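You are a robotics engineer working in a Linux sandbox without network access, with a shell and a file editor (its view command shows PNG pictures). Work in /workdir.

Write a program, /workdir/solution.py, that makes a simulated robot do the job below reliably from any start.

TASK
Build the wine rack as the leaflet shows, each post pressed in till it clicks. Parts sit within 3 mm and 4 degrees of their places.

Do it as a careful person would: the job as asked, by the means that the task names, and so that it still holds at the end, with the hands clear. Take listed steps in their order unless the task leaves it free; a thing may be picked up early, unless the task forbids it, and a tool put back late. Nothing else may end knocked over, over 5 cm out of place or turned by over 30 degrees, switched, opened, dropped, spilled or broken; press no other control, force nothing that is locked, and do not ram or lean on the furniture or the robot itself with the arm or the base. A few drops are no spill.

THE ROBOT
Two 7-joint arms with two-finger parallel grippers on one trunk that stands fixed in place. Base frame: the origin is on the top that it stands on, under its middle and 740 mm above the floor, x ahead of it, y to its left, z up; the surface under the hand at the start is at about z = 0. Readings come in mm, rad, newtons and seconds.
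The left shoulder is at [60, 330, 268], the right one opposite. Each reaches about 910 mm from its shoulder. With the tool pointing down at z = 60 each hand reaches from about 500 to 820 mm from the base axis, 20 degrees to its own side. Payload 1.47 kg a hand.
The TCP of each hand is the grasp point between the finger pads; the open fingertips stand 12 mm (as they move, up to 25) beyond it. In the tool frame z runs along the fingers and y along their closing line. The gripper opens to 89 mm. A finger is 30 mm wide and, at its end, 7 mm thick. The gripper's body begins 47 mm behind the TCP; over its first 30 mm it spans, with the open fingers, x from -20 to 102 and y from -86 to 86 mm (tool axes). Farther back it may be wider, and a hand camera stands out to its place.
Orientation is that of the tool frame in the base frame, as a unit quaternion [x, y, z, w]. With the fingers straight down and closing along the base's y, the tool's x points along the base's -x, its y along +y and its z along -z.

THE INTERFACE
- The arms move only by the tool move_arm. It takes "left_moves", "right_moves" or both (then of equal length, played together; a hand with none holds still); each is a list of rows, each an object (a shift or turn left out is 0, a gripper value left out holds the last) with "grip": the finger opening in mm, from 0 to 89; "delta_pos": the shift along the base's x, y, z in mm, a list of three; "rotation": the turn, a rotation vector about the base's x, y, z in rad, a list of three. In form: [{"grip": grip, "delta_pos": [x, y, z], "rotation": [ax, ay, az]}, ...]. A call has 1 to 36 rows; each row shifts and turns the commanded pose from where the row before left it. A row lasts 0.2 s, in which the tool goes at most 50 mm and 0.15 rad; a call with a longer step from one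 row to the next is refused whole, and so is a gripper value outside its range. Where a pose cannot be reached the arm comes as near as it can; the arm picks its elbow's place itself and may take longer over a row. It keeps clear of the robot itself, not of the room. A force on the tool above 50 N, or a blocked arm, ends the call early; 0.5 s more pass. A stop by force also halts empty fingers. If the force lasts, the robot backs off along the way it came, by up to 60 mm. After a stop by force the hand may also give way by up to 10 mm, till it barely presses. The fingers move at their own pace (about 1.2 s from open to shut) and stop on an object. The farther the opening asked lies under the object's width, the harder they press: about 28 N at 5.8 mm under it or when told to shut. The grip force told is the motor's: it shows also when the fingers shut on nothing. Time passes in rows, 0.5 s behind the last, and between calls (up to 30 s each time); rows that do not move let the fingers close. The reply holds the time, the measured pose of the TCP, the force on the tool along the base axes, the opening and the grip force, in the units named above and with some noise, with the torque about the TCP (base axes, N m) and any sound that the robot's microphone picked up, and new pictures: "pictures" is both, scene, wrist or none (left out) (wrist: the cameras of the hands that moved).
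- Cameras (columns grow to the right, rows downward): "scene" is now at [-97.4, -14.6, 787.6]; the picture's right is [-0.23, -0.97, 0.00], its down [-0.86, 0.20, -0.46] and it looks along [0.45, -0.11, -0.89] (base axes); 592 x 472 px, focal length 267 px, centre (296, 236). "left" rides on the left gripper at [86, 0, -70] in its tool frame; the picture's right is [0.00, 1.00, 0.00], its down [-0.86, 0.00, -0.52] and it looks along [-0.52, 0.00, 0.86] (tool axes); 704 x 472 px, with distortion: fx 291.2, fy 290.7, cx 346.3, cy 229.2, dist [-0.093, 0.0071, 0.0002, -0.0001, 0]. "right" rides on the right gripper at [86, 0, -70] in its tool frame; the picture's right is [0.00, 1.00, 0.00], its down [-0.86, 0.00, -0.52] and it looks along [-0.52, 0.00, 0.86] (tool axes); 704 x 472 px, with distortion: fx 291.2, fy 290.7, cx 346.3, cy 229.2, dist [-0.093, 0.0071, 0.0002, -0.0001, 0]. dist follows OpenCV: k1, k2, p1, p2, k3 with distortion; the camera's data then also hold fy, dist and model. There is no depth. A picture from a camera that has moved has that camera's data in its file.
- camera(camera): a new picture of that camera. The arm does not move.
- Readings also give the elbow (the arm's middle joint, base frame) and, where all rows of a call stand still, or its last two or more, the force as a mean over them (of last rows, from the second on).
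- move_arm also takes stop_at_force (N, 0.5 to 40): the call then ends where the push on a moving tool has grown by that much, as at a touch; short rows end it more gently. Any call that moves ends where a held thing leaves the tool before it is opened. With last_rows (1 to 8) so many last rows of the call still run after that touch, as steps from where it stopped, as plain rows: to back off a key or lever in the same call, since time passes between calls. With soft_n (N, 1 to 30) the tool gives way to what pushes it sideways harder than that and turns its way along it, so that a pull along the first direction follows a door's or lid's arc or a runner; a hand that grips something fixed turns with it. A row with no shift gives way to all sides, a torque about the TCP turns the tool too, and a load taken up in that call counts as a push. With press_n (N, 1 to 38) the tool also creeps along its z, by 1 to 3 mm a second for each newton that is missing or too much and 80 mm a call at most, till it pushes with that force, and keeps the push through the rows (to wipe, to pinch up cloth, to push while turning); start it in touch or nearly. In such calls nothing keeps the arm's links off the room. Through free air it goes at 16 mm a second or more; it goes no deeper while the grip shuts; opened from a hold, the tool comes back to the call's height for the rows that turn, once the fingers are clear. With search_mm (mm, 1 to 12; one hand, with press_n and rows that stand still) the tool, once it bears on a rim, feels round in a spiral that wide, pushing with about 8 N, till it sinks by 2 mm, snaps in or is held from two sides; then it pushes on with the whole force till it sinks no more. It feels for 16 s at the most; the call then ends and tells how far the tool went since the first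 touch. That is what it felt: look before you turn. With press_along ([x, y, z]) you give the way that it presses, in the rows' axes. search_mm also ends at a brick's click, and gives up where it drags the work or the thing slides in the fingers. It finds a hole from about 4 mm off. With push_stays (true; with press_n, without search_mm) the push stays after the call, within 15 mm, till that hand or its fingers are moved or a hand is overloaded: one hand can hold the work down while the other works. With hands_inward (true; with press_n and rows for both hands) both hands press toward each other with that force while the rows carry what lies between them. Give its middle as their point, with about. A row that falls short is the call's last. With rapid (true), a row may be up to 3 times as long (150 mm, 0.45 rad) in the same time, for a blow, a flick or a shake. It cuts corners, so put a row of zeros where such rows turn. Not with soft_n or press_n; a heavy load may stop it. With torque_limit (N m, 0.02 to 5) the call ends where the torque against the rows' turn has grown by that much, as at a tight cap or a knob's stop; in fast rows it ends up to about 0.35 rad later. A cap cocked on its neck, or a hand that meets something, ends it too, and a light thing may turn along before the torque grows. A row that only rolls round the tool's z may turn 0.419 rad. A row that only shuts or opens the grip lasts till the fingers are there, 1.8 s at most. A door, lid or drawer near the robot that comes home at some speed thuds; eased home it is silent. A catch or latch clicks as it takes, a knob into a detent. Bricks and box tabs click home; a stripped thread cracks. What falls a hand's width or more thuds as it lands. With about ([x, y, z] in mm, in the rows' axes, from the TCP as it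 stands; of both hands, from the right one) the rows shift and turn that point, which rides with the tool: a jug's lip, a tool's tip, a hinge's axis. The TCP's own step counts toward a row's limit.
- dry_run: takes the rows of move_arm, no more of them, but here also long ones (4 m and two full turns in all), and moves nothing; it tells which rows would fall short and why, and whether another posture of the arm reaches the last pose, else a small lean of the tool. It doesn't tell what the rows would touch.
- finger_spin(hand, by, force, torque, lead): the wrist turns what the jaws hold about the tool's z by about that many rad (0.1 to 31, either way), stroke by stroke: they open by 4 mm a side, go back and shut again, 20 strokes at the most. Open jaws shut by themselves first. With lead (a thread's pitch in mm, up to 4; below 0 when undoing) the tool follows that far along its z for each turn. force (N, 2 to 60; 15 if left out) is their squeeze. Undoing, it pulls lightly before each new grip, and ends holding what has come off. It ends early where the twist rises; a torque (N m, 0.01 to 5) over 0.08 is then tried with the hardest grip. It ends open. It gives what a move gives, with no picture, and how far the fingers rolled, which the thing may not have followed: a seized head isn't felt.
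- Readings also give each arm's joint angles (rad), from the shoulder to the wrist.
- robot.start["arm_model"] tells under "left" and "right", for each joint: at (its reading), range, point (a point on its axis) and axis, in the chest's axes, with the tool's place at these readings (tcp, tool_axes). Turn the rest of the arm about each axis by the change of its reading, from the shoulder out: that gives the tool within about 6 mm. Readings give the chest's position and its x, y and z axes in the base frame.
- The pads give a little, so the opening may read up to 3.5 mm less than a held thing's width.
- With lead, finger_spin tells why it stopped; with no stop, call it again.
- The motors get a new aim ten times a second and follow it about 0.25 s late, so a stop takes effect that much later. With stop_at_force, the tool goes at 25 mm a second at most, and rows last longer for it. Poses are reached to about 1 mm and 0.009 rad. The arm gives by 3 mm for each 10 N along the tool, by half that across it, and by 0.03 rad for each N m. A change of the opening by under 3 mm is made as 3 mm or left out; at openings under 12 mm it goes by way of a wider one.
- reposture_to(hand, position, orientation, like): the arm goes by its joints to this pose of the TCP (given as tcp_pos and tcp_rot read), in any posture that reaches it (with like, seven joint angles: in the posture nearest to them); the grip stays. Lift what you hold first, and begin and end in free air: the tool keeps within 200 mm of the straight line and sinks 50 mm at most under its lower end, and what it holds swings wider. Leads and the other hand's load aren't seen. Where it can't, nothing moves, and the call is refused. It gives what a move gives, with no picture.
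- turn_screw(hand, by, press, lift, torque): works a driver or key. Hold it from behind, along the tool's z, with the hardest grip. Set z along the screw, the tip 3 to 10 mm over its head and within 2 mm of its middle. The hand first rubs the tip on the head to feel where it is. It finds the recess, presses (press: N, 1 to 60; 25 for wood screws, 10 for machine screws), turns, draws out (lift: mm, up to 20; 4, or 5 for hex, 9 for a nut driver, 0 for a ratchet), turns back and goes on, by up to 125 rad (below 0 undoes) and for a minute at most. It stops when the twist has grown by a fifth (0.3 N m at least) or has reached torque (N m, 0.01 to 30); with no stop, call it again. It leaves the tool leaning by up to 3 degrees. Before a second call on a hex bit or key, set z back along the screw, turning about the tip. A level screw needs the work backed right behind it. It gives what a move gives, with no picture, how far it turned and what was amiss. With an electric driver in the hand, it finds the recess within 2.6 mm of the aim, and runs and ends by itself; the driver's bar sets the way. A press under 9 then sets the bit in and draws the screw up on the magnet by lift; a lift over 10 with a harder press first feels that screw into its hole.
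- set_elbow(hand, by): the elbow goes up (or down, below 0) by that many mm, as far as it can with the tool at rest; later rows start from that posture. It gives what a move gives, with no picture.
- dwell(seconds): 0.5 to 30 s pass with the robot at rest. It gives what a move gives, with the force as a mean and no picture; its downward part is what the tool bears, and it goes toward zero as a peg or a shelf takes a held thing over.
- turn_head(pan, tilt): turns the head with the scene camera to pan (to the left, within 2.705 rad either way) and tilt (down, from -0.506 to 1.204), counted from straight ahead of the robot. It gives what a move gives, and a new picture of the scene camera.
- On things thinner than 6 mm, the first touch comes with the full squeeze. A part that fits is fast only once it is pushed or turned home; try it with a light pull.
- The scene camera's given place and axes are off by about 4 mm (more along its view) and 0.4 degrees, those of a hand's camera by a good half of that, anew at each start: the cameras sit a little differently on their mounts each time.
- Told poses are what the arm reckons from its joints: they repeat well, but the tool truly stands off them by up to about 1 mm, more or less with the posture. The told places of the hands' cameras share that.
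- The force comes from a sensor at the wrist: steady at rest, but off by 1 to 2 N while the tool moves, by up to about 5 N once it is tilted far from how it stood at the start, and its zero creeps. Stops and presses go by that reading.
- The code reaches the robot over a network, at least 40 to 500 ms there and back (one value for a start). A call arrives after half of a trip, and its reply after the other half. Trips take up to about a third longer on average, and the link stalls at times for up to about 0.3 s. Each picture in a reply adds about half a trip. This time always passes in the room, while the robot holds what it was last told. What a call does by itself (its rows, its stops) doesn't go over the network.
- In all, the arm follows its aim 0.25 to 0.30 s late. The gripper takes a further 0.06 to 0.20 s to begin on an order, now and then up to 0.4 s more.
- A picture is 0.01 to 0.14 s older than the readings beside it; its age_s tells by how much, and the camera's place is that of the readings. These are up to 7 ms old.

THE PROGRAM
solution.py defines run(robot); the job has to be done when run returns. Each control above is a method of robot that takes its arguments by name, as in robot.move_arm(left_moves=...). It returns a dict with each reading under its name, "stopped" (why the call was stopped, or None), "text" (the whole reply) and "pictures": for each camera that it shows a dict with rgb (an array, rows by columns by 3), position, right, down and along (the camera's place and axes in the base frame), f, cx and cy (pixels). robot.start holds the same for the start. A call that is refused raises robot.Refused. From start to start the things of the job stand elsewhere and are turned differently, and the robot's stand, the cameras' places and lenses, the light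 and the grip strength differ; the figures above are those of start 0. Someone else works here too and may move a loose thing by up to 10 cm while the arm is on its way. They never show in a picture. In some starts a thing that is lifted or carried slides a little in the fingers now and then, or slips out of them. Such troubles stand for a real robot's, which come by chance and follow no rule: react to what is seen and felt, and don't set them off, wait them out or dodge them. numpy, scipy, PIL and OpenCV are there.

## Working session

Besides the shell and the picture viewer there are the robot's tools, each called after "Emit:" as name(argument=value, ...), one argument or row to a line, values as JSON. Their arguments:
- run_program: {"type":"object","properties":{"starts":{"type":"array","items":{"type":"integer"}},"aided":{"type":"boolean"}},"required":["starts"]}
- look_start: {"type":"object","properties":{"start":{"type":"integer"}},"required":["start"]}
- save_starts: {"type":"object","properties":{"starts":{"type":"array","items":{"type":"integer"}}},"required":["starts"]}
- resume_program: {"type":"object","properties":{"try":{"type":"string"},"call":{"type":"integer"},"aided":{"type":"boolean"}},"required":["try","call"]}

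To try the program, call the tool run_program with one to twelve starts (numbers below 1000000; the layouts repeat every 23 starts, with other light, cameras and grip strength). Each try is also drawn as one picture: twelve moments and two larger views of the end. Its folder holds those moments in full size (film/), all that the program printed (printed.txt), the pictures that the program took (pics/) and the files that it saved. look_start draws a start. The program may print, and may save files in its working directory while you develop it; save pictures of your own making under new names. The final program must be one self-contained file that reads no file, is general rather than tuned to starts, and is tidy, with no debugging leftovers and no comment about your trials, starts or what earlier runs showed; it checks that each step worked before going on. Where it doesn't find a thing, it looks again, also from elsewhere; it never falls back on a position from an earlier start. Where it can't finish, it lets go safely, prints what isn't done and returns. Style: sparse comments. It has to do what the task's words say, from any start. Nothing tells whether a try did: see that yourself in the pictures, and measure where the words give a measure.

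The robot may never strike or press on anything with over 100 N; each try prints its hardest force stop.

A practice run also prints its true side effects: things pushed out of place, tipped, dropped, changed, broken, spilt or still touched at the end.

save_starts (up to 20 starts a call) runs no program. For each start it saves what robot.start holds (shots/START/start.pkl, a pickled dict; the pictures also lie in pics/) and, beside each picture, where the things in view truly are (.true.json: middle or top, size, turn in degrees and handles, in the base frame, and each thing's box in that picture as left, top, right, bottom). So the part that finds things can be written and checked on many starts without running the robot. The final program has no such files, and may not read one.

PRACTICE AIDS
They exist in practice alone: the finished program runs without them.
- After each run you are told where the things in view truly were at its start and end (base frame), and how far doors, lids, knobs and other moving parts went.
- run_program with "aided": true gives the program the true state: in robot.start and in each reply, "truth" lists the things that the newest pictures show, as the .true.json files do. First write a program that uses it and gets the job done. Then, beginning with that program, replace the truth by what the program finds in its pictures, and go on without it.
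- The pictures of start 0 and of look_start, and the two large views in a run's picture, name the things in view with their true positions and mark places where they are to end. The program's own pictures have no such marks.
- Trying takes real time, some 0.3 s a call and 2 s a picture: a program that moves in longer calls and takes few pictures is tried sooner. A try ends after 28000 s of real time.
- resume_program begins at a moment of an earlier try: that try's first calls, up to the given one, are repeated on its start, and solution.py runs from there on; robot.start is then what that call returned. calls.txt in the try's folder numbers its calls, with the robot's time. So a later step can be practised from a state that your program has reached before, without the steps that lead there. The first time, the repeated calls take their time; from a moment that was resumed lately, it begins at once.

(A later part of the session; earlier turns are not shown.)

```bash
cd /workdir && cat tmp/s3.py; python tmp/s3.py 2>&1 | tail -40; grep -h -B1 "SLID" runs/02[0-3]*/trace.txt | grep "in hand" | cut -c1-150
```

```text
import sys,glob,re,pickle,numpy as np
sys.path.insert(0,'/workdir/tmp')
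from dv import *
def arr(s): return np.array([float(x) for x in re.search(r'\[([^\]]*)\]',s)[1].replace(',',' ').split()])
for r in sys.argv[1:]:
    for d in sorted(glob.glob(f'runs/{r}_*')):
        try: S=pickle.load(open(d+'/shots.pkl','rb'))
        except Exception: S=None
        step=None; L=open(d+'/trace.txt').read().split('\n'); last=[]
        for i,l in enumerate(L):
            if l.startswith('STEP'): step=l.split(' call')[0][5:]
            if l.startswith('   #'): last.append(l)
            if 'slipped out' in l:
                n=int(last[-1].split()[0][1:]); base=None
                if S: base=[p for k,p,h in min(S,key=lambda s:abs(s['n']-n))['parts'] if k=='base'][0]
                pos=[arr(x.split('->')[1]) for x in last[-2:]]
                idn=next((x for x in L[i:] if 'identify' in x),'')
                print(d[5:],step,last[-1].split()[3:5],[apply(inverse(base),p).round() for p in pos] if base is not None else pos, idn.split(']')[1][:60] if idn else None)
    in hand [-0.44  0.58 -0.02 -0.06  0.02  0.09] 0.73 [-1.97  0.64  0.8  -0.08  1.68  0.29] 0.82 81.0
    in hand [-0.37  0.36 -0.12  0.14  0.    0.  ] 0.73 [ 4.    0.4  -2.3   0.01 -0.19  0.06] 0.87 68.0
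    in hand [ 0.43 -0.01  0.   -0.02  0.01 -0.  ] 0.56 [ 0.22  0.07 -1.25  0.05  2.91  0.01] 0.88 64.0
    in hand [ 0.04 -0.13  0.02  0.23 -0.02  0.  ] 0.5 [ 1.18 -0.02 -0.83 -0.05 -3.76 -0.  ] 0.85 69.0
    in hand [-0.28  0.02 -0.01 -0.03 -0.04  0.  ] 0.73 [-1.39  0.01 -0.59 -0.01 -1.21  0.  ] 0.88 61.0
    in hand [ 1.04  0.43 -0.14  0.1   0.03  0.  ] 0.73 [ 1.82  0.43 -0.7   0.11  0.22 -0.03] 0.81 68.0
    in hand [-0.1   0.34 -0.11  0.02  0.01  0.  ] 0.82 [ 0.97  0.35 -1.03  0.04  0.21 -0.07] 0.91 129.0
    in hand [-0.53  0.45 -0.2   0.    0.09  0.02] 0.71 [-0.51  0.46 -0.53 -0.    0.7   0.1 ] 0.81 76.0
    in hand [ 0.06  0.48 -0.17 -0.    0.09  0.03] 0.69 [ 0.35  0.47 -0.48 -0.    0.6   0.12] 0.79 76.0
    in hand [-0.77  0.55 -0.19  0.    0.09  0.06] 0.65 [-0.21  0.53 -0.68 -0.    0.68  0.33] 0.78 76.0
    in hand [-0.02  0.46 -0.04 -0.01  0.02  0.01] 0.63 [-0.64  0.46 -0.95 -0.    1.4   0.01] 0.76 85.0
    in hand [ 0.58 -0.08  0.02 -0.    0.01  0.  ] 0.42 [ 0.69 -0.06  3.44  0.    0.15 -0.02] 0.8 84.0
    in hand [ 0.45  0.36 -0.15  0.08  0.06  0.01] 0.81 [ 1.09  0.39 -0.72  0.08  0.33  0.05] 0.9 70.0
    in hand [ 0.2   0.45 -0.23  0.09  0.06  0.01] 0.75 [ 0.28  0.47 -1.01  0.12  0.17  0.12] 0.95 80.0
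    in hand [-0.39  0.58 -0.06  0.    0.02  0.13] 0.67 [-1.03  0.5   0.23 -0.    0.63  0.43] 0.76 72.0
    in hand [-0.02  0.43 -0.03 -0.03  0.01  0.01] 0.73 [ 3.01  0.34 -1.78  0.03 -1.28  0.05] 0.83 58.0
    in hand [-0.02  0.13  0.04 -0.33 -0.01  0.  ] 0.61 [-0.25  0.15 -0.83 -0.13 -3.19  0.02] 0.83 57.0
    in hand [-0.21  0.09 -0.15 -0.01 -0.01 -0.  ] 0.54 [ 1.27  0.13 -1.5  -0.05  0.4  -0.02] 0.85 56.0
    in hand [-0.09  0.27 -0.06 -0.16  0.06 -0.  ] 0.77 [ 0.82  0.28 -0.93 -0.2   0.49 -0.04] 0.86 75.0
    in hand [-0.46  0.54 -0.13  0.    0.06  0.06] 0.69 [ 0.43  0.5  -0.85 -0.    0.64  0.26] 0.85 73.0
    in hand [-0.47  0.6  -0.15  0.    0.07  0.06] 0.69 [ 0.52  0.56 -0.93  0.    0.48  0.31] 0.84 77.0
    in hand [-0.43  0.57 -0.16 -0.    0.09  0.04] 0.72 [ 0.37  0.52 -0.98 -0.    0.34  0.26] 0.87 72.0
    in hand [ 0.31  0.42  0.01 -0.02 -0.01  0.03] 0.59 [-0.26  0.43 -1.23 -0.03  1.55  0.12] 0.81 74.0
    in hand [-0.34  0.27 -0.38 -0.13 -0.16 -0.02] 0.8 [ 0.05  0.37 -1.47 -0.07  0.23  0.03] 0.98 135.0
    in hand [-0.27 -0.17  0.03 -0.12  0.12 -0.01] 0.29 [-1.24 -0.04 -0.5  -0.03  3.11 -0.07] 0.95 133.0
    in hand [-0.54  0.14 -0.14 -0.01 -0.01  0.  ] 0.77 [ 0.44  0.14 -1.47 -0.06  0.48  0.02] 0.95 60.0
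    in hand [ 0.2   0.07  0.1   0.04 -0.03  0.  ] 0.8 [ 1.88  0.06  0.34  0.03 -0.39  0.01] 0.91 59.0
    in hand [-0.13  0.38 -0.09 -0.1   0.03  0.17] 0.7 [-1.17  0.4   0.17 -0.12  1.46  0.44] 0.79 87.0
    in hand [ 0.13  0.32 -0.01 -0.13 -0.06  0.01] 0.6 [ 1.11  0.4   0.83 -0.02 -1.57  0.04] 0.89 75.0
    in hand [ 0.57  0.47 -0.01 -0.    0.03  0.03] 0.54 [-0.1   0.4   2.11  0.   -0.49  0.14] 0.76 74.0
    in hand [-0.33  0.25 -0.12  0.02  0.    0.01] 0.87 [ 0.7   0.31 -1.23  0.04  0.28  0.05] 0.95 64.0
    in hand [ 0.12 -0.29 -0.   -0.2   0.02 -0.01] 0.61 [ 1.31  0.05 -1.7   0.13  2.64  0.02] 0.91 63.0
    in hand [ 0.52  0.88 -0.15  0.05  0.03  0.02] 0.67 [ 0.98  0.89 -1.06  0.06  0.24  0.07] 0.81 67.0
    in hand [ 1.21  0.53  0.02 -0.22 -0.01 -0.01] 0.45 [ 0.57  0.87  3.72  0.03 -1.34  0.03] 0.8 79.0
    in hand [ 0.07  0.69 -0.04 -0.    0.03  0.04] 0.66 [-0.22  0.77 -0.39 -0.    0.67  0.13] 0.75 87.0
    in hand [-0.2   0.84 -0.05 -0.    0.03  0.11] 0.7 [-0.3   1.   -0.18 -0.    0.35  0.43] 0.82 86.0
    in hand [-0.62  0.99 -0.14  0.    0.08  0.01] 0.74 [ 0.02  0.99 -0.73 -0.    0.3   0.07] 0.82 73.0
    in hand [ 0.33  0.87 -0.12  0.06  0.05  0.02] 0.71 [ 0.97  0.87 -0.75  0.09  0.35  0.12] 0.8 66.0
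    in hand [-0.13  0.75 -0.2   0.12 -0.04  0.05] 0.47 [ 0.39  0.95 -1.03  0.18  0.12  0.34] 0.73 92.0
    in hand [-0.11 -0.06  0.02  0.   -0.14 -0.01] 0.33 [10.42  0.01 -0.81  0.01 17.65  0.  ] 0.66 3.0
    in hand [ 0.  0. -0.  0.  0.  0.] 0.0 [-11.33  -0.18   1.75  -0.07 -10.71  -0.49] 0.81 72.0
    in hand [ 0.13 -0.01  0.06 -0.   -0.04 -0.  ] 0.14 [ 2.34  0.14  0.16  0.09 -7.27  0.05] 0.72 100.0
    in hand [-0.08  1.06 -0.12 -0.    0.07  0.12] 0.7 [ 0.63  1.07 -0.84 -0.    0.01  0.43] 0.79 74.0
    in hand [ 0.54  0.35  0.   -0.04 -0.    0.01] 0.41 [-0.01  0.93  6.02  0.11 -0.06  0.23] 0.92 83.0
    in hand [-0.49  0.94 -0.15 -0.12  0.05  0.2 ] 0.72 [-0.04  1.05 -0.75 -0.14  0.    0.51] 0.82 89.0
    in hand [-1.18  0.11 -0.09 -0.09  0.04  0.  ] 0.27 [-1.36  0.85  0.79  0.13  4.97  0.12] 0.81 77.5
    in hand [-0.72  0.98  0.01  0.07  0.02  0.02] 0.7 [-1.02  0.93  0.78  0.01  2.2   0.15] 0.81 63.0
    in hand [ 0.01  1.03  0.08 -0.05 -0.02  0.02] 0.69 [-0.48  0.98  1.55  0.15  1.14  0.18] 0.91 67.0
    in hand [-0.06  0.64  0.06 -0.   -0.04  0.15] 0.71 [ 0.59  0.56 -0.2   0.   -0.77  0.54] 0.82 73.0
    in hand [-0.18  0.34 -0.24  0.02 -0.06  0.  ] 0.86 [ 0.65  0.35 -1.05  0.02  0.14  0.  ] 0.95 71.0
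    in hand [ 0.33  0.42 -0.33  0.04  0.06  0.01] 0.82 [ 0.54  0.42 -0.98  0.04  0.17 -0.02] 0.98 80.0
    in hand [-0.32  0.55 -0.15 -0.    0.08  0.08] 0.75 [ 0.75  0.53 -1.07  0.   -0.24  0.22] 0.83 77.0
    in hand [ 0.66  0.27  0.04 -0.   -0.    0.04] 0.27 [ 0.41  0.53 10.65 -0.   -0.02  0.56] 0.87 81.0
    in hand [ 0.81 -0.05 -0.02  0.    0.05 -0.12] 0.62 [-0.03 -0.09  2.61  0.    0.13 -0.3 ] 0.85 84.0
    in hand [-0.3   0.61 -0.08 -0.    0.02  0.14] 0.72 [ 0.67  0.61 -1.06  0.   -0.28  0.38] 0.81 77.0
    in hand [-0.36  0.63 -0.1   0.    0.04  0.13] 0.7 [ 0.17  0.65 -0.8  -0.    0.2   0.47] 0.81 76.0
    in hand [-0.2   0.48 -0.24 -0.    0.07  0.  ] 0.81 [-0.05  0.48 -0.84  0.01  0.1   0.08] 0.9 80.0
    in hand [-0.69  0.35 -0.13 -0.05 -0.    0.01] 0.81 [-2.87  0.42 -0.28 -0.08  0.53  0.08] 0.9 64.0
    in hand [-0.13  0.09 -0.04  0.32  0.    0.  ] 0.52 [ 0.18 -0.04 -1.    0.05  2.56 -0.  ] 0.8 79.0
    in hand [ 0.2   0.21 -0.03  0.24  0.01  0.01] 0.47 [ 0.36 -0.13 -1.83  0.08  3.43 -0.  ] 0.77 79.0
    in hand [ 0.47  0.14 -0.2  -0.1  -0.1  -0.  ] 0.5 [ 1.35  0.38 -1.65 -0.    0.36  0.02] 0.96 75.0
    in hand [-0.11  0.32 -0.13  0.    0.02  0.01] 0.7 [ 1.9   0.33 -1.78 -0.03  0.04 -0.02] 0.96 77.0
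    in hand [-0.    0.72 -0.32  0.1   0.05  0.02] 0.84 [ 0.1   0.74 -0.78  0.12  0.28  0.23] 0.95 82.0
    in hand [-0.41 -0.04 -0.06 -0.    0.05  0.04] 0.52 [-0.15  0.75 -0.71 -0.    0.33  0.86] 0.76 73.0
    in hand [-0.23  0.84 -0.03  0.    0.02  0.18] 0.55 [ 0.06  0.9  -1.57 -0.    0.64  0.57] 0.81 73.0
    in hand [ 0.14  0.74 -0.15 -0.11  0.06  0.18] 0.64 [-0.26  0.83 -0.83 -0.14  1.28  0.5 ] 0.81 86.0
    in hand [ 0.06  0.69 -0.15  0.    0.08  0.02] 0.73 [-0.11  0.68 -0.39 -0.    0.73  0.08] 0.81 73.0
    in hand [-0.26  0.69 -0.3   0.04 -0.06  0.  ] 0.68 [ 0.2   0.74 -1.02  0.1   0.26  0.16] 0.82 78.0
    in hand [-0.25  0.33 -0.02 -0.    0.01  0.03] 0.57 [-0.13  0.36 -1.4  -0.    0.73  0.09] 0.71 73.0
    in hand [ 0.1   0.34 -0.02 -0.    0.02  0.01] 0.58 [ 0.22  0.38 -1.54 -0.    0.87  0.05] 0.76 70.0
    in hand [-0.04  0.4  -0.03 -0.18  0.01  0.14] 0.61 [-0.59  0.89 -1.41 -0.38  1.12  0.64] 0.85 90.0
    in hand [-0.46  0.5  -0.03  0.    0.01  0.04] 0.59 [-0.49  0.44 -1.25 -0.    0.87  0.28] 0.77 69.0
    in hand [-0.8   0.36 -0.13  0.03 -0.01  0.01] 0.63 [ 0.42  0.58 -1.34  0.09  0.3   0.08] 0.78 125.0
    in hand [ 0.12  0.7  -0.37  0.09  0.08  0.01] 0.82 [ 0.23  0.72 -0.9   0.1   0.16  0.08] 0.97 80.0
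    in hand [-0.11  0.65 -0.07  0.22 -0.01  0.02] 0.8 [ 0.27  0.68 -1.04  0.23 -0.6   0.12] 0.88 62.0
    in hand [-0.13 -0.09 -0.18 -0.04  0.06 -0.  ] 0.64 [ 0.43 -0.12 -1.31 -0.06  0.25 -0.04] 0.88 65.0
    in hand [-0.4  -0.09 -0.31 -0.05  0.06 -0.01] 0.8 [-0.23 -0.09 -1.02 -0.07  0.11 -0.04] 0.96 80.0
    in hand [-0.82  0.01 -0.19  0.    0.1   0.02] 0.73 [-0.16 -0.02 -0.88 -0.    0.37  0.08] 0.84 69.0
    in hand [ 0.11 -0.08 -0.01 -0.02  0.    0.02] 0.72 [-0.57 -0.05 -0.71 -0.02  1.79  0.04] 0.86 75.0
    in hand [ 0.18 -0.06 -0.12  0.04 -0.06 -0.  ] 0.76 [ 0.24 -0.15 -1.02  0.01  0.06 -0.03] 0.85 69.0
    in hand [ 0.23 -0.18 -0.02 -0.01  0.01 -0.  ] 0.83 [-1.1  -0.22 -1.48 -0.1   2.6   0.  ] 0.91 40.0
    in hand [-0.57  0.17 -0.07 -0.02  0.03  0.03] 0.86 [-1.11  0.17 -0.06 -0.02  0.87  0.06] 0.95 65.0
    in hand [-0.21 -0.13 -0.05  0.25 -0.09  0.06] 0.7 [ 0.19  0.16 -1.09  0.39 -0.19  0.25] 0.79 91.5
    in hand [-0.72  0.44 -0.01  0.14  0.06  0.02] 0.66 [-0.93  0.6  -0.58  0.18  1.06  0.2 ] 0.74 96.0
    in hand [-0.06 -0.03 -0.26  0.04 -0.01  0.02] 0.83 [ 0.6  -0.05 -1.01  0.02  0.19 -0.02] 0.93 123.0
    in hand [ 0.25  0.05 -0.21  0.    0.   -0.  ] 0.77 [ 0.48  0.07 -0.68 -0.01  0.04 -0.02] 0.85 65.0
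    in hand [-0.26 -0.27  0.11 -0.05 -0.11 -0.02] 0.61 [-1.58 -0.11  0.46 -0.13 -0.54 -0.09] 0.77 83.0
    in hand [ 0.13 -0.7   0.03 -0.12 -0.02 -0.01] 0.36 [ 0.3   0.61 15.72  0.12 -0.08  0.15] 0.96 115.5
    in hand [-0.06  0.8  -0.13  0.    0.07  0.06] 0.66 [ 0.12  0.84 -0.84 -0.    0.55  0.21] 0.76 76.0
    in hand [-0.2   0.9  -0.09 -0.    0.05  0.1 ] 0.56 [ 0.14  1.04 -0.93 -0.    0.45  0.51] 0.76 85.0
    in hand [ 0.03  0.79 -0.68  0.05  0.12  0.01] 0.72 [ 0.41  0.8  -1.51  0.05  0.23  0.  ] 0.91 134.0
    in hand [-0.63  0.97 -0.19  0.    0.09  0.09] 0.67 [ 0.05  0.97 -0.76 -0.    0.53  0.26] 0.79 83.0
    in hand [ 0.48  1.05 -0.09 -0.    0.07  0.15] 0.67 [ 0.73  1.07 -0.5  -0.    0.52  0.52] 0.8 91.0
    in hand [-0.5   1.   -0.16 -0.    0.09  0.16] 0.68 [ 0.03  1.05 -0.75 -0.    0.38  0.52] 0.8 91.0
    in hand [-0.37  0.97 -0.19  0.1   0.04  0.01] 0.71 [-0.11  0.98 -1.11  0.16  0.33  0.3 ] 0.92 85.0
    in hand [ 0.04  0.8  -0.2   0.04 -0.06  0.01] 0.84 [ 0.94  0.79 -1.32  0.06  0.1   0.01] 0.96 81.0
    in hand [-1.37 -0.09 -0.04 -0.18  0.03 -0.  ] 0.56 [-0.89 -0.01 -0.15  0.03  2.74 -0.11] 0.96 85.0
    in hand [-1.56 -0.15 -0.05 -0.18  0.02  0.  ] 0.51 [-1.19  0.01 -0.03  0.04  3.13 -0.05] 0.98 110.5
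    in hand [-1.67  0.01  0.06  0.06  0.04 -0.  ] 0.66 [-2.7   0.05  2.14  0.06  1.09  0.12] 0.98 119.0
    in hand [ 0.65  0.9   0.12  0.   -0.05  0.1 ] 0.76 [-0.02  0.92  0.99  0.   -0.06  0.25] 0.84 78.0
    in hand [ 0.57  0.99  0.06 -0.12 -0.02  0.2 ] 0.61 [ 0.28  1.07 -1.32 -0.15  1.2   0.54] 0.78 94.0
    in hand [-1.25 -0.51 -0.04 -0.02  0.02 -0.01] 0.17 [ 0.61  0.78 18.72  0.17  0.16  0.15] 0.96 99.0
    in hand [ 0.27  0.68 -0.07  0.13 -0.03  0.01] 0.72 [ 0.11  0.81 -1.49  0.2   0.77  0.13] 0.8 87.0
    in hand [-0.24  0.63 -0.29  0.14  0.14  0.01] 0.71 [ 0.23  0.61 -0.69  0.16  0.59  0.11] 0.82 87.0
    in hand [-0.13  0.77 -0.09  0.    0.05  0.1 ] 0.65 [-0.22  0.87 -0.25 -0.    0.55  0.42] 0.77 77.0
    in hand [-0.28  0.66 -0.11 -0.07  0.02  0.12] 0.7 [-1.06  0.85 -0.02 -0.12  1.3   0.42] 0.78 85.0
    in hand [ 0.64 -0.02 -0.04  0.03  0.05 -0.05] 0.52 [ 0.47 -0.02  1.75  0.04  0.14 -0.14] 0.74 87.0
    in hand [ 0.05  0.72 -0.22  0.11  0.11  0.01] 0.75 [ 0.52  0.71 -0.7   0.11  0.37  0.13] 0.83 87.0
    in hand [-0.17  0.62 -0.15 -0.1   0.01  0.02] 0.69 [ 0.73  0.69 -1.58  0.02  0.31 -0.02] 0.92 79.0
    in hand [-0.72  0.86 -0.12 -0.    0.06  0.11] 0.73 [-1.1   0.85 -0.1  -0.    0.71  0.3 ] 0.81 87.0
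    in hand [-1.04  0.98 -0.15  0.    0.05  0.15] 0.72 [-0.96  0.91 -0.42 -0.    0.49  0.5 ] 0.81 77.0
    in hand [-0.11  0.83 -0.26  0.12  0.05  0.01] 0.86 [ 0.03  0.84 -0.69  0.13  0.22  0.17] 0.95 78.0
    in hand [-0.34  0.63 -0.33  0.05 -0.1   0.03] 0.63 [ 0.49  0.82 -1.58  0.12  0.22  0.2 ] 0.8 133.0
    in hand [ 0.05  0.86  0.02 -0.04 -0.01  0.07] 0.62 [-0.61  0.82 -1.12 -0.08  1.51  0.29] 0.77 92.0
    in hand [ 0.37  0.88 -0.01 -0.18  0.    0.14] 0.71 [ 0.42  0.92 -2.52 -0.2   1.43  0.34] 0.85 82.0
    in hand [-1.22  0.08 -0.05 -0.08 -0.02  0.06] 0.73 [ 0.6   0.13 -2.97 -0.09 -1.91  0.15] 0.89 77.0
    in hand [-0.13  0.75 -0.2   0.18  0.13  0.01] 0.73 [ 0.34  0.72 -0.68  0.2   0.42  0.12] 0.81 95.0
    in hand [-1.51  0.51  0.08 -0.2   0.06 -0.01] 0.63 [-1.    0.78 -0.58  0.04  2.63  0.02] 0.94 78.0
    in hand [-0.3   0.69 -0.05  0.09 -0.    0.01] 0.75 [ 0.6   0.68 -1.33  0.24 -1.73  0.09] 0.83 73.0
    in hand [-0.08 -0.01 -0.28  0.12 -0.12  0.03] 0.67 [ 0.58 -0.04 -1.14  0.04  0.13 -0.03] 0.77 125.0
    in hand [0.85 0.13 0.02 0.   0.01 0.01] 0.52 [-1.12  0.03  2.5  -0.    0.79  0.14] 0.74 76.0
    in hand [-0.54 -0.12 -0.08 -0.    0.03 -0.13] 0.69 [-0.67 -0.09 -0.15  0.    0.5  -0.45] 0.78 74.0
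    in hand [ 0.41  0.1  -0.08  0.03 -0.01  0.  ] 0.73 [-0.4   0.14 -1.37  0.04 -0.16  0.01] 0.83 64.0
    in hand [-0.18  0.73 -0.08  0.    0.03  0.19] 0.73 [ 0.63  0.8  -0.75  0.   -0.36  0.54] 0.82 83.0
    in hand [-0.   -0.04 -0.38 -0.12  0.04 -0.02] 0.36 [ 0.51  0.23 -1.53 -0.    0.09 -0.02] 0.75 81.0
    in hand [-0.46  0.72 -0.17 -0.07  0.04  0.12] 0.68 [-0.53  0.74 -0.75 -0.13  0.89  0.46] 0.81 87.0
    in hand [-0.44  0.72 -0.15 -0.12  0.04  0.2 ] 0.74 [-0.6   0.74 -0.48 -0.11  0.68  0.41] 0.84 88.0
    in hand [-0.45  0.4  -0.09  0.01  0.01 -0.  ] 0.74 [-1.53  0.43 -0.23 -0.02  2.1   0.04] 0.83 75.0
    in hand [ 0.21  0.6  -0.2   0.14  0.05  0.01] 0.71 [ 0.51  0.61 -0.79  0.18  0.13  0.09] 0.8 64.0
    in hand [-0.01  0.39 -0.07  0.02 -0.02  0.01] 0.72 [ 0.06  0.32 -0.87  0.12 -0.21  0.05] 0.81 69.0
    in hand [ 0.41  0.37 -0.24  0.08  0.02  0.  ] 0.79 [ 0.8   0.35 -0.85  0.11  0.14  0.08] 0.91 68.0
    in hand [-0.15  0.38 -0.14  0.    0.08  0.05] 0.75 [-0.03  0.37 -0.47 -0.    0.44  0.11] 0.84 77.0
    in hand [-0.24  0.42 -0.12 -0.    0.05  0.12] 0.7 [ 0.01  0.42 -0.66 -0.    0.35  0.32] 0.8 77.0
    in hand [-0.27  0.35 -0.27  0.06 -0.04  0.  ] 0.74 [ 0.13  0.37 -1.02  0.09  0.24  0.12] 0.85 82.0
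    in hand [-0.24  0.27 -0.08  0.01  0.02  0.  ] 0.83 [-0.17  0.2  -1.32  0.06 -0.42  0.03] 0.91 61.0
    in hand [ 0.38  0.26 -0.11 -0.05 -0.    0.01] 0.85 [ 0.35  0.31 -1.25 -0.03  0.65  0.05] 0.95 70.0
    in hand [-0.46  1.11 -0.07  0.    0.05  0.05] 0.53 [-1.25  1.34  0.28 -0.    0.94  0.55] 0.71 87.0
    in hand [-0.31  1.34 -0.1   0.    0.05  0.15] 0.66 [-0.58  1.38 -0.2  -0.    0.74  0.54] 0.79 88.0
    in hand [-0.25  1.14 -0.15  0.11  0.05  0.02] 0.72 [ 0.13  1.17 -0.7   0.13  0.38  0.21] 0.8 73.0
    in hand [-0.5   1.12 -0.19  0.13  0.03  0.  ] 0.64 [-0.08  1.23 -0.72  0.23  0.35  0.17] 0.79 105.0
    in hand [-0.62  1.26 -0.1  -0.    0.05  0.12] 0.7 [-1.37  1.28  0.17 -0.    0.9   0.42] 0.81 86.0
    in hand [-0.71  1.38 -0.13  0.    0.06  0.19] 0.75 [-1.    1.38 -0.13 -0.    0.62  0.52] 0.84 87.0
    in hand [-1.5   1.26 -0.16 -0.    0.06  0.13] 0.64 [-0.65  1.4  -1.08 -0.   -0.1   0.47] 0.78 86.0
    in hand [-0.67  1.23 -0.09 -0.12  0.03  0.2 ] 0.74 [-0.57  1.35 -0.41 -0.13  0.21  0.48] 0.83 98.0
    in hand [ 0.4   1.08 -0.17  0.08  0.04  0.02] 0.63 [ 0.81  1.1  -0.81  0.08  0.26  0.06] 0.73 73.0
    in hand [-0.07  0.49 -0.19  0.    0.07 -0.01] 0.74 [-0.86  0.49 -0.37  0.01  1.63 -0.05] 0.83 89.0
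    in hand [-0.55 -0.12 -0.35  0.01 -0.07 -0.01] 0.81 [ 0.11 -0.13 -0.99  0.01  0.06  0.01] 0.89 124.0
    in hand [-0.32 -0.12 -0.14  0.04 -0.02 -0.  ] 0.83 [-0.3  -0.16 -1.36  0.04  0.37 -0.03] 0.96 68.0
    in hand [-0.44  0.85 -0.09  0.    0.05  0.1 ] 0.52 [ 0.44  1.07 -1.25  0.    0.01  0.54] 0.81 79.0
    in hand [-0.51  1.   -0.14  0.    0.06  0.12] 0.65 [ 0.52  1.07 -1.12  0.   -0.02  0.4 ] 0.74 87.0
    in hand [-0.12  1.    0.03  0.   -0.02  0.14] 0.6 [ 0.13  0.89  0.    0.   -0.25  0.76] 0.71 80.0
    in hand [-0.37  0.92 -0.06  0.    0.02  0.16] 0.64 [ 0.93  0.94 -1.03  0.   -0.79  0.57] 0.73 82.0
    in hand [-0.11  0.84 -0.1  -0.07  0.05  0.12] 0.57 [ 0.59  1.18 -1.3  -0.15  0.05  0.58] 0.82 100.0
    in hand [ 0.16  0.46 -0.08  0.19  0.02  0.01] 0.73 [ 0.33  0.61 -2.27  0.09 -1.33  0.1 ] 0.93 56.0
    in hand [-0.03  0.08  0.05 -0.13 -0.    0.  ] 0.78 [-0.1   0.01  1.82 -0.04  1.47  0.  ] 0.89 60.0
    in hand [ 0.01  1.14  0.05  0.01 -0.02  0.02] 0.76 [-0.07  1.07  1.6   0.08  0.76  0.2 ] 0.87 67.0
    in hand [ 0.17 -0.01 -0.22 -0.02  0.03 -0.  ] 0.67 [ 0.46 -0.02 -0.84 -0.02  0.25  0.05] 0.81 65.0
    in hand [ 0.31  0.01 -0.29  0.03  0.04  0.  ] 0.81 [ 0.38 -0.01 -0.69  0.02  0.11  0.05] 0.9 80.0
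    in hand [-0.47  0.01 -0.15 -0.    0.05  0.01] 0.75 [-0.93  0.   -0.35 -0.01  1.04  0.03] 0.83 77.0
    in hand [ 0.35  0.85 -0.16 -0.04  0.07  0.07] 0.7 [-0.24  0.84 -0.43 -0.04  1.35  0.16] 0.79 101.0
    in hand [-0.12  0.72 -0.04  0.    0.04  0.06] 0.66 [-0.47  0.98  0.13 -0.    0.44  0.47] 0.87 87.0
    in hand [ 0.42  0.68 -0.26  0.02  0.07  0.  ] 0.76 [ 0.46  0.69 -0.87  0.02  0.05  0.01] 0.88 80.0
    in hand [ 0.39  0.23 -0.01  0.1   0.    0.  ] 0.5 [-0.08  0.82  5.35  0.07  0.69  0.14] 0.92 77.0
    in hand [-0.14 -0.35 -0.32 -0.18  0.15 -0.01] 0.69 [ 0.24 -0.3  -0.77 -0.22  0.41 -0.05] 0.77 95.0
    in hand [ 0.59  0.3   0.08 -0.   -0.02  0.01] 0.64 [-0.98  0.34  2.    0.    0.48 -0.02] 0.84 75.0
    in hand [ 0.76  0.21  0.13 -0.06 -0.06  0.  ] 0.54 [0.3  0.29 1.7  0.   0.1  0.08] 0.83 80.0
    in hand [-0.42 -0.07 -0.09 -0.06  0.08 -0.03] 0.3 [ 0.19  0.14 -9.05  0.1   6.76  0.07] 0.75 2.0
    in hand [ 0.05  0.01 -0.    0.   -0.    0.  ] 0.07 [-2.19 -0.13 -0.56 -0.19 15.54 -0.05] 0.67 23.5
    in hand [1.09 0.51 0.01 0.   0.04 0.01] 0.56 [-0.02  0.47  2.54  0.    0.13  0.05] 0.81 75.0
    in hand [-0.47  0.57 -0.12 -0.    0.07  0.11] 0.7 [-0.15  0.61 -0.78 -0.    0.43  0.3 ] 0.81 72.0
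    in hand [-0.05  0.35 -0.11  0.1   0.03 -0.  ] 0.71 [ 0.13  0.33 -1.39  0.11  0.    0.04] 0.81 65.0
    in hand [0.24 0.17 0.02 0.19 0.   0.  ] 0.47 [ 1.06 -0.04  2.55 -0.01 -2.04  0.01] 0.82 64.0
    in hand [2.09 0.36 0.17 0.   0.03 0.01] 0.7 [ 0.98  0.44  1.47  0.13 -0.34  0.09] 0.79 129.0
    in hand [-0.07  0.3  -0.12  0.15 -0.04  0.01] 0.75 [ 1.12  0.36 -1.9   0.03  0.4   0.06] 0.85 69.0
    in hand [ 1.06  0.47  0.03 -0.2  -0.01  0.01] 0.58 [0.13 0.36 4.4  0.16 4.11 0.08] 0.79 124.0
    in hand [0.15 0.5  0.08 0.01 0.01 0.01] 0.64 [ 0.01  0.47  1.8   0.14 -0.21  0.1 ] 0.86 61.0
    in hand [-0.46  0.12 -0.13 -0.13  0.    0.  ] 0.77 [ 0.12  0.15 -0.95 -0.09  0.31  0.02] 0.85 62.0
    in hand [ 0.32  0.32 -0.17  0.07  0.06  0.01] 0.72 [ 0.62  0.32 -0.59  0.13  0.34  0.05] 0.81 68.0
    in hand [-0.08  0.12 -0.1  -0.17 -0.04 -0.02] 0.62 [ 1.22  0.1  -1.45 -0.32  0.09 -0.09] 0.72 79.0
    in hand [ 0.06  0.44 -0.2   0.11  0.04  0.01] 0.77 [ 0.41  0.46 -0.73  0.13  0.27  0.09] 0.87 64.0
    in hand [-0.04  0.45 -0.15  0.01  0.07 -0.01] 0.67 [-0.8   0.36 -0.01 -0.03  1.72  0.1 ] 0.76 77.0
    in hand [-1.39  0.6  -0.17  0.    0.08  0.05] 0.66 [-0.63  0.56 -0.87 -0.    0.49  0.45] 0.76 78.0
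    in hand [ 0.06  0.34 -0.35  0.04 -0.06  0.  ] 0.76 [ 0.59  0.28 -0.98  0.16  0.2   0.05] 0.89 68.0
    in hand [ 0.1   0.36 -0.2  -0.02  0.07  0.03] 0.67 [-0.21  0.34 -0.75 -0.01  1.23  0.04] 0.8 85.0
    in hand [-0.29  0.12 -0.22  0.07  0.07 -0.12] 0.74 [ 0.73  0.18 -1.17  0.08 -0.17 -0.31] 0.86 82.0
    in hand [-0.29  0.47 -0.1  -0.11  0.03  0.19] 0.77 [-0.59  0.49 -0.27 -0.11  0.71  0.39] 0.85 74.0
    in hand [ 0.5   0.4  -0.15  0.08  0.03  0.01] 0.63 [ 1.17  0.41 -0.85  0.13  0.2   0.12] 0.74 68.0
```

```bash
cd /workdir && cat src/a_geom.py | head -80; sed -n 1,275p src/b_shapes.py
```

```text
"""Builds the wine rack: base, then rails and posts tier by tier, then the two top bars."""
import collections
import functools
import itertools
import math

import cv2
import numpy as np
from numpy.linalg import inv as inverse
from scipy import ndimage
from scipy.spatial.transform import Rotation

HANDS = ("left", "right")
EX, EY, EZ = np.eye(3)


# ---------------------------------------------------------------- rigid frames

def unit(v):
    v = np.asarray(v, float)
    return v / np.maximum(np.linalg.norm(v, axis=-1, keepdims=True), 1e-12)


def frame(pos=(0, 0, 0), rot=None):
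    T = np.eye(4)
    T[:3, 3] = pos
    if rot is not None:
        T[:3, :3] = rot
    return T


def rotvec(v):
    return Rotation.from_rotvec(v).as_matrix()


def turn(axis, angle):
    return frame(rot=rotvec(np.asarray(axis, float) * angle))


def times(R, v):
    return np.einsum("...ij,...j->...i", R, v)


def apply(T, points):
    return np.asarray(points, float) @ T[:3, :3].T + T[:3, 3]


def shifted(T, by):
    return frame(T[:3, 3] + by, T[:3, :3])


def step_between(A, B):
    """Shift and rotation vector (base axes) that lead from A to B."""
    return B[:3, 3] - A[:3, 3], Rotation.from_matrix(B[:3, :3] @ A[:3, :3].T).as_rotvec()


def gap_between(A, B):
    shift, spin = step_between(A, B)
    return np.linalg.norm(shift), np.linalg.norm(spin)


def blend(A, B, t):
    shift, spin = step_between(A, B)
    return frame(A[:3, 3] + t * shift, rotvec(t * spin) @ A[:3, :3])


def tool_down(pos, yaw, lean=0.0):
    """Fingers down, the camera looking toward `yaw`; `lean` tips the view down."""
    return frame(pos, rotvec(EZ * yaw) @ rotvec(EY * lean) @ np.diag([-1.0, 1.0, -1.0]))


def heading(T):
    return math.atan2(T[1, 0], T[0, 0])
from a_geom import *  # DEV


# ---------------------------------------------------------------- shapes (mm)

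PEG_X, PEG_Y, PEG_LENGTH = 110.0, 65.0, 14.0
THIN_PEG, THICK_PEG, HOLE_R = 4.3, 5.7, 5.85
BOARD, RAIL_HEIGHT, POST_BODY, WIDTH = 22.0, 36.0, 66.0, 22.0
TIER = RAIL_HEIGHT + POST_BODY
HOLDER_SOCKETS = (-97.5, -32.5, 32.5, 97.5)
SIGNS = (-1, 1)


def box(centre, half, rot=np.eye(3), round_=False):
    """A solid as rows: centre, three axes, half sizes, and a flag for a cylinder along z."""
    return np.vstack([centre, np.asarray(rot).T, half, [round_, 0, 0]]).astype(float)


def span(x, y, z):
    low, high = np.sort([x, y, z]).T
    return box((low + high) / 2, (high - low) / 2)


def placed(T, solids):
    """Solids (n, 6, 3) carried by one frame or by a stack of frames."""
    out = np.broadcast_to(solids, T.shape[:-2] + solids.shape).copy()
    out[..., :4, :] = solids[:, :4] @ np.swapaxes(T[..., None, :3, :3], -1, -2)
    out[..., 0, :] += T[..., None, :3, 3]
    return out


def grown(solids, by):
    out = solids.copy()
    out[..., 4, :] += by
    return out


def lowest(solids):
    return solids[..., 0, 2] - (np.abs(solids[..., 1:4, 2]) * solids[..., 4, :]).sum(-1)


def highest(solids):
    return 2 * solids[..., 0, 2] - lowest(solids)


class Shape:
    """Sharp edges, round sides, points on the faces and solids of a part, about its own middle."""

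    def __init__(self, colour):
        self.colour = colour
        self.edges, self.sides, self.skin, self.solids = [], [], [], []

    def edge(self, points, tangents, face_a, face_b, weight):
        rows = np.broadcast_arrays(points, tangents, face_a, face_b, np.full(3, float(weight)))
        self.edges.append(np.stack(rows, 1))

    def line(self, a, b, face_a, face_b, weight=1.0, step=5.0):
        a, b = np.array(a, float), np.array(b, float)
        count = max(1, round((np.linalg.norm(b - a) - 3) / step))
        t = (np.arange(count)[:, None] + 0.5) / count
        self.edge(a + t * (b - a), unit(b - a), face_a, face_b, weight)

    def ring(self, centre, radius, up, outward, weight=1.0, count=16):
        angle = np.arange(count) * 2 * np.pi / count
        radial = np.stack([np.cos(angle), np.sin(angle), 0 * angle], 1)
        self.edge(centre + radius * radial, np.cross(EZ, radial), up * EZ, outward * radial, weight)

    def rod(self, x, y, z, radius, weight=1.0, step=3.0):
        self.solids.append(box([x, y, np.mean(z)], [radius, radius, abs(z[1] - z[0]) / 2], round_=True))
        self.sides += [[x, y, h, radius, weight] for h in np.arange(min(z) + 2, max(z) - 1.9, step)]

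    def peg(self, x, y, foot, up, radius):
        self.rod(x, y, (foot, foot + up * (PEG_LENGTH - 0.5)), radius, 1.5, 2.0)
        self.ring([x, y, foot + up * (PEG_LENGTH - 1.2)], radius - 0.1, up, 1)

    def slab(self, x, y, z, weight=1.0, step=5.0, skip=()):
        limits = np.array([x, y, z], float)
        for along in range(3):
            i, j = [k for k in range(3) if k != along]
            for si, sj in itertools.product((0, 1), repeat=2):
                if (along, sj) in skip:
                    continue
                ends = np.zeros((2, 3))
                ends[:, along], ends[:, i], ends[:, j] = limits[along], limits[i, si], limits[j, sj]
                self.line(*ends, SIGNS[si] * np.eye(3)[i], SIGNS[sj] * np.eye(3)[j], weight, step)
        self.solids.append(span(x, y, z))

    def paint(self, xs, ys, zs, normal):
        self.skin += [[point, normal] for point in itertools.product(xs, ys, zs)]

    def finish(self):
        self.edges = np.concatenate(self.edges)
        self.sides = np.array(self.sides, float).reshape(-1, 5)
        self.skin, self.solids = np.array(self.skin, float), np.array(self.solids)
        low = (self.solids[:, 0] - self.solids[:, 4]).min(0)
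        high = (self.solids[:, 0] + self.solids[:, 4]).max(0)
        self.half = (high - low) / 2
        return self


def base_shape():
    shape = Shape("base")
    shape.slab((-134.6, 134.6), (-87.6, 87.6), (-17.6, 3.2), 0.5, 7.0)
    for sx, sy in itertools.product(SIGNS, SIGNS):
        shape.peg(sx * PEG_X, sy * PEG_Y, 4, 1, THIN_PEG)
    shape.paint(np.linspace(-125, 125, 9), np.linspace(-78, 78, 6), [4], EZ)
    return shape.finish()


def rail_shape(colour, notch, depth, middle=47.0):
    shape, top, side = Shape(colour), RAIL_HEIGHT / 2, WIDTH / 2
    shape.slab((-125, 125), (-side, side), (-top, top), skip=[(0, 1)])
    shape.solids = [span((-125, 125), (-side, side), (-top, top - depth))]
    inner, outer = middle - notch, middle + notch
    for x in ((-125, -outer), (-inner, inner), (outer, 125)):
        shape.solids.append(span(x, (-side, side), (top - depth - 2, top)))
        for s in SIGNS:
            shape.line([x[0], s * side, top], [x[1], s * side, top], s * EY, EZ)
    radius = (notch ** 2 + depth ** 2) / (2 * depth)
    opening = math.asin(notch / radius)
    angle = np.linspace(-0.85, 0.85, round(notch / 2))[:, None] * opening
    inward = -np.sin(angle) * EX + np.cos(angle) * EZ
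    for s, t in itertools.product(SIGNS, SIGNS):
        x = s * middle + t * notch
        wall = -t * math.sin(opening) * EX + math.cos(opening) * EZ
        shape.line([x, -side, top], [x, side, top], wall, EZ, step=2.5)
        centre = np.array([s * middle, t * side, top - depth + radius])
        shape.edge(centre - radius * inward, np.cross(inward, EY), t * EY, inward, 1.0)
        shape.ring([s * PEG_X, 0, t * top], HOLE_R, t, -1, 1.5, 20)
    xs = np.linspace(-120, 120, 25)
    shape.paint([-120, -95, -85, -8, 0, 8, 85, 95, 120], [-5, 5], [top], EZ)
    shape.paint(xs[np.abs(np.abs(xs) - PEG_X) > 8], [0], [-top], -EZ)
    for s in SIGNS:
        shape.paint(xs, [s * side], [-4], s * EY)
    return shape.finish()


def post_shape():
    shape = Shape("black")
    shape.rod(0, 0, (-POST_BODY / 2, POST_BODY / 2), WIDTH / 2 - 0.2)
    for s in SIGNS:
        shape.ring([0, 0, s * (POST_BODY / 2 - 0.4)], WIDTH / 2 - 0.3, s, 1, 1.0, 24)
        shape.peg(0, 0, s * POST_BODY / 2, s, THIN_PEG if s > 0 else THICK_PEG)
    for angle in np.arange(8) * np.pi / 4:
        out = np.array([math.cos(angle), math.sin(angle), 0])
        shape.paint([out[0] * 10], [out[1] * 10], np.linspace(-26, 26, 7), out)
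    return shape.finish()


def bar_shape():
    shape, side = Shape("red"), WIDTH / 2
    shape.slab((-79.6, 79.6), (-side + 0.4, side - 0.4), (-1.4, 15.4), step=4.0)
    xs = np.linspace(-50, 50, 11)
    for s in SIGNS:
        shape.peg(s * PEG_Y, 0, -2, -1, THICK_PEG)
        shape.paint(xs, [s * side], [7], s * EY)
        shape.paint(xs, [-5, 5], [7 + 9 * s], s * EZ)
    return shape.finish()


def holder_shape():
    """The block that the posts come in; its x axis runs under their row."""
    shape = Shape("ochre")
    shape.slab((-122.5, 122.5), (-24, 80), (-9, 9), 0.6, 7.0)
    for s in SIGNS:
        shape.ring([s * PEG_Y, 60, 9], 6.5, 1, -1)
    shape.paint(np.linspace(-115, 115, 11), [22, 40, 70], [9], EZ)
    return shape.finish()


def leaflet_shape():
    """The board that shows the steps, upright on the middle of its foot."""
    shape = Shape("cream")
    shape.line([0, -211, 0], [0, 211, 0], -EX, -EZ, step=8.0)
    for s in SIGNS:
        shape.line([0, s * 211, 0], [0, s * 211, 297], -EX, s * EY, step=6.0)
    shape.solids.append(span((0, 330), (-211, 211), (0, 320)))
    return shape.finish()


LEAFLET = leaflet_shape()
SHAPES = {"base": base_shape(), "neck rail": rail_shape("pine", 15.1, 10.8),
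          "bottle rail": rail_shape("walnut", 32.0, 16.0), "post": post_shape(),
          "top bar": bar_shape(), "holder": holder_shape()}


def joined(shapes, poses):
    """Upright shapes as one."""
    whole = Shape(shapes[0].colour)
    for shape, pose in zip(shapes, poses):
        edges, sides = shape.edges.copy(), shape.sides.copy()
        edges[:, :4] = edges[:, :4] @ pose[:3, :3].T
        edges[:, 0] += pose[:3, 3]
        sides[:, :3] = apply(pose, sides[:, :3])
        whole.edges.append(edges)
        whole.sides += list(sides)
        whole.solids += list(placed(pose, shape.solids))
    whole.skin = shapes[0].skin
    return whole.finish()


def fingertip(opening):
    """How far the fingertips stand beyond the TCP."""
    return math.sqrt(55.0 ** 2 - (opening / 2 - 9) ** 2) - 30


def gripper_solids(opening):
    """Fingers first (six solids), then the body, the camera and the wrist."""
    tip, inside = fingertip(opening), opening / 2
    knuckle = np.array([np.interp(opening, [22, 40, 60, 89], v) for v in ([55, 64, 73, 81], [-44, -50, -58, -69])])
    root = np.array([inside + 10, tip - 46])
    along = unit(knuckle - root)
    solids = []
    for s in SIGNS:
        solids.append(span((-15.5, 15.5), (s * inside, s * (inside + 7.5)), (tip - 10, tip)))
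        solids.append(span((-15.5, 15.5), (s * inside, s * (inside + 13)), (tip - 42, tip - 10)))
        solids.append(span((-17, 17), (s * inside, s * (inside + 16)), (-60, tip - 42)))
    for s in SIGNS:
        middle = (root + knuckle) / 2
        rot = np.array([[1, 0, 0], [0, s * along[0], -along[1]], [0, along[1], s * along[0]]])
        solids.append(box([0, s * middle[0], middle[1]], [10, np.linalg.norm(knuckle - root) / 2 + 5, 8], rot))
        solids.append(span((-8, 8), (s * 45, s * (knuckle[0] + 7)), (-92, knuckle[1])))
    solids += [span((-24, 31), (-52, 52), (-80, -47)), span((-36, 38), (-52, 52), (-160, -80)),
               span((38, 80), (-6, 6), (-125, -88)), span((72, 114), (-16, 16), (-100, -54)),
               span((-42, 42), (-42, 42), (-215, -160))]
    return np.array(solids)


# ---------------------------------------------------------------- clearances

def extent(solids):
    return (np.abs(solids[..., 1:4, :]) * solids[..., 4, :, None]).sum(-2)


def nearest_in(solids, points):
    """The nearest point of each box, or of each cylinder's axis."""
    half = solids[:, 4] * np.where(solids[:, 5, :1] > 0, EZ, 1)
    local = np.clip(times(solids[:, 1:4], points - solids[:, 0]), -half, half)
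    return solids[:, 0] + (local[:, :, None] * solids[:, 1:4]).sum(1)


def gaps(a, b):
    """A lower bound on the distance of each pair of solids, below zero where they overlap."""
    on_b = nearest_in(b, nearest_in(a, nearest_in(b, a[:, 0])))
    crossed = np.cross(a[:, 1:4, None], b[:, None, 1:4]).reshape(-1, 9, 3)
    normals = np.concatenate([a[:, 1:4], b[:, 1:4], crossed, (on_b - nearest_in(a, on_b))[:, None]], 1)
    normals = unit(normals + 1e-6 * EZ)
    gap = np.abs(times(normals, b[:, 0] - a[:, 0]))
    for solids in (a, b):
        x, y, z = np.moveaxis(np.abs(normals @ np.swapaxes(solids[:, 1:4], 1, 2)) * solids[:, None, 4], -1, 0)
        gap -= z + np.where(solids[:, 5, :1] > 0, np.hypot(x, y), x + y)
    return gap.max(1)


def clearance(movers, others, cap=30.0):
    """The least gap, up to `cap`, from each set of movers (n, m, 6, 3) to the other solids."""
    apart = (np.abs(movers[:, :, None, 0] - others[..., None, :, 0, :])
             - extent(movers)[:, :, None] - extent(others)[..., None, :, :])
    n, i, j = np.nonzero((apart < cap).all(-1))
    least = np.full(len(movers), float(cap))
    np.minimum.at(least, n, gaps(movers[n, i], others[j] if others.ndim == 3 else others[n, j]))
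    return least


def slab_below(height):
    return span((-2000, 2000), (-2000, 2000), (-100, height))[None]


def sunk(shape, pose, others):
    """How deep a part in this pose would be in the table or, pegs aside, in the other solids."""
    own = placed(pose, shape.solids)
    bodies = [solids[solids[:, 4, 0] > HOLE_R] for solids in (own, others)]
    return -min(lowest(own).min(), clearance(bodies[0][None], bodies[1])[0])
```

```bash
cd /workdir && python tmp/s3.py 016 017 019 020 021 023 2>&1 | cut -c1-190 | tail -30; cat tmp/p1.py | head -70; cat tmp/p1all.sh
```

```text
016_start1 7 neck rail ['rep', 'dq'] [array([ 183., -131.,  124.]), array([ 184., -131.,  123.])]  [354.3  271.2   18.03 172.1   -0.     0.  
019_start4 1 neck rail ['rep', 'dq'] [array([237., -92., 124.]), array([-11., -72., 145.])]  [431.   228.02  30.45 114.64  -8.7   85.27
019_start4 6 post ['rep', 'dq'] [array([-341.,   64.,  163.]), array([-231.,   20.,  249.])]  [460.15 232.94  17.99 121.47  -0.   180.  
020_start48 15 top bar ['4', 'rows'] [array([-119., -399.,   35.]), array([-112., -405.,  119.])]  [ 355.98  100.87  214.15   28.75   37.04 -138.76
020_start48 15 top bar ['rep', 'dq'] [array([ 228., -706.,  372.]), array([-172., -219.,  343.])]  [422.43 135.88  -3.03  -5.66  29.45  -3.1 
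020_start58 8 bottle rail ['4', 'rows'] [array([ -80., -334.,   33.]), array([ -80., -334.,  124.])]  [444.86 170.6   25.18   1.84   3.37   0.18
020_start60 1 neck rail ['4', 'rows'] [array([-12., 204.,  41.]), array([-13., 203., 119.])]  [139.26  78.43  17.98  81.8    0.     0.  
021_start84 8 bottle rail ['4', 'rows'] [array([-314.,   72.,   33.]), array([-315.,   72.,  117.])]  [280.73 165.29  37.87  95.98  -0.03   0.72
021_start86 2 bottle rail ['4', 'rows'] [array([ -30., -284.,   37.]), array([ -30., -283.,  125.])]  [ 418.31  -66.34   41.05   10.24   -1.41 -125.8 
023_start104 8 bottle rail ['4', 'rows'] [array([ -1.,  65., 157.]), array([ -1.,  64., 247.])]  [459.75  71.85 142.89   1.82  -0.05   0.15
023_start110 14 bottle rail ['rep', 'dq'] [array([246., -46., 345.]), array([312., -25., 349.])]  [296.1  -79.6   68.99 175.85  14.01  85.33
023_start93 2 bottle rail ['4', 'rows'] [array([-196.,    5.,   34.]), array([-196.,    6.,  124.])]  [ 240.98 -146.33   10.99   -0.28   -0.     90.  
from fake import *
import g_lookout,h_plan,i_build; from i_build import *
for m in (g_lookout,h_plan,i_build): m.report=c_search.report; m.show=show; m.CALLS=[0]
def world(s):
    B=Builder(Fake(s)); B.parts=truth(s); s%=23
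    for p in B.parts:
        if p.kind=='top bar' and p.tilt==90: p.pose=p.pose@frame([0,0,0])
    if s==12: B.parts.append(Part('top bar',frame([144,-484,16])@turn(EZ,1.3)@turn(EX,np.pi)))
    B.rack={0:p for p in B.parts if p.kind=="base"}; B.scenery=span((730,1500),(-1500,1500),(0,330))[None]
    return B
def sim(s,verbose=True):
    B=world(s); out=[]; t0=time.time()
    for a in B.arms: a.rest_turn = REST_TURNS[a.hub_room(REST_TURNS, placed(B.rack[0].pose, WHOLE_RACK)).argmax()]; B.park(a)
    for n in range(1,17):
        kind=B.steps[n][0]; t=time.time(); c=B.plan_fetch([p for p in B.loose() if p.kind==kind],B.seat(n))
        if not c: out.append('NONE '+kind+str([show(p.pose) for p in B.loose() if p.kind==kind])); break
        part,h=c; a=h.arm; g=show(h.grasp.pose@DOWNWARD); tp=time.time()-t
        try:
            B.park(B.other(a)); B.grip(a,h.opening); B.travel(a,h.posture); B.move(a,h.tool); B.grip(a,0)
            a.held,a.grasp,a.in_hand=part,h.grasp,inverse(h.grasp.pose); B.move(a,shifted(h.tool,HOVER*way_out(h.tool)))
            put=B.seat_hold(a,kind,B.seat(n),a.grasp); rel=''
            if not put:
                gv,tk=B.plan_meeting(a,part,a.grasp,B.seat(n)); b=tk.arm
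                B.travel(a,gv.posture); B.move(a,gv.tool); B.grip(b,44); B.travel(b,tk.posture); B.move(b,tk.tool)
                a.held=None; b.held,b.grasp,b.in_hand=part,tk.grasp,inverse(tk.grasp.pose); B.move(a,a.pose@frame(-70*EZ)); B.park(a); a=b
                put=B.seat_hold(a,kind,B.seat(n),a.grasp); rel=' RELAY %s %s'%(np.round(gv.tool[:3,3]),np.round(show(tk.grasp.pose@DOWNWARD)))
            B.travel(a,put.posture); B.move(a,put.tool); a.held=None; part.pose=B.seat(n); B.rack[n]=part; B.grip(a,44); B.move(a,shifted(put.tool,90*EZ))
        except Exception as e:
            import traceback; out.append('FAIL %s %r'%(kind,e)); break
        out.append('%s%s(%.0f,%.0f°,o%.0f c%.1f/%.1f %.0fs)%s'%(kind[0],h.arm.name[0].upper(),g[0] if kind!='post' else g[2],g[4],h.opening,h.cost,put.cost,tp,rel))
    print(s,'cpu %.0f robot %.0f'%(time.time()-t0,B.robot.t),' '.join(out),flush=True)
if __name__=='__main__':
    for s in map(int,sys.argv[1:]): sim(s)
(timeout 560 python p1.py 0 1 2 3 4 5 6 7 8 9 10 11 > p1a.txt 2>&1 &  timeout 560 python p1.py 12 13 14 15 16 17 18 19 20 21 22 > p1b.txt 2>&1; wait); cat p1a.txt p1b.txt | awk '{n=gsub(/RELAY/,"RELAY"); f=index($0,"FAIL"); g=index($0,"NONE"); printf "%s(cpu %s, t %s, relay %d) %s%s; ", $1,$3,$5,n,(f?substr($0,f,100):""),(g?substr($0,g,200):"")}' | cut -c1-2000
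```

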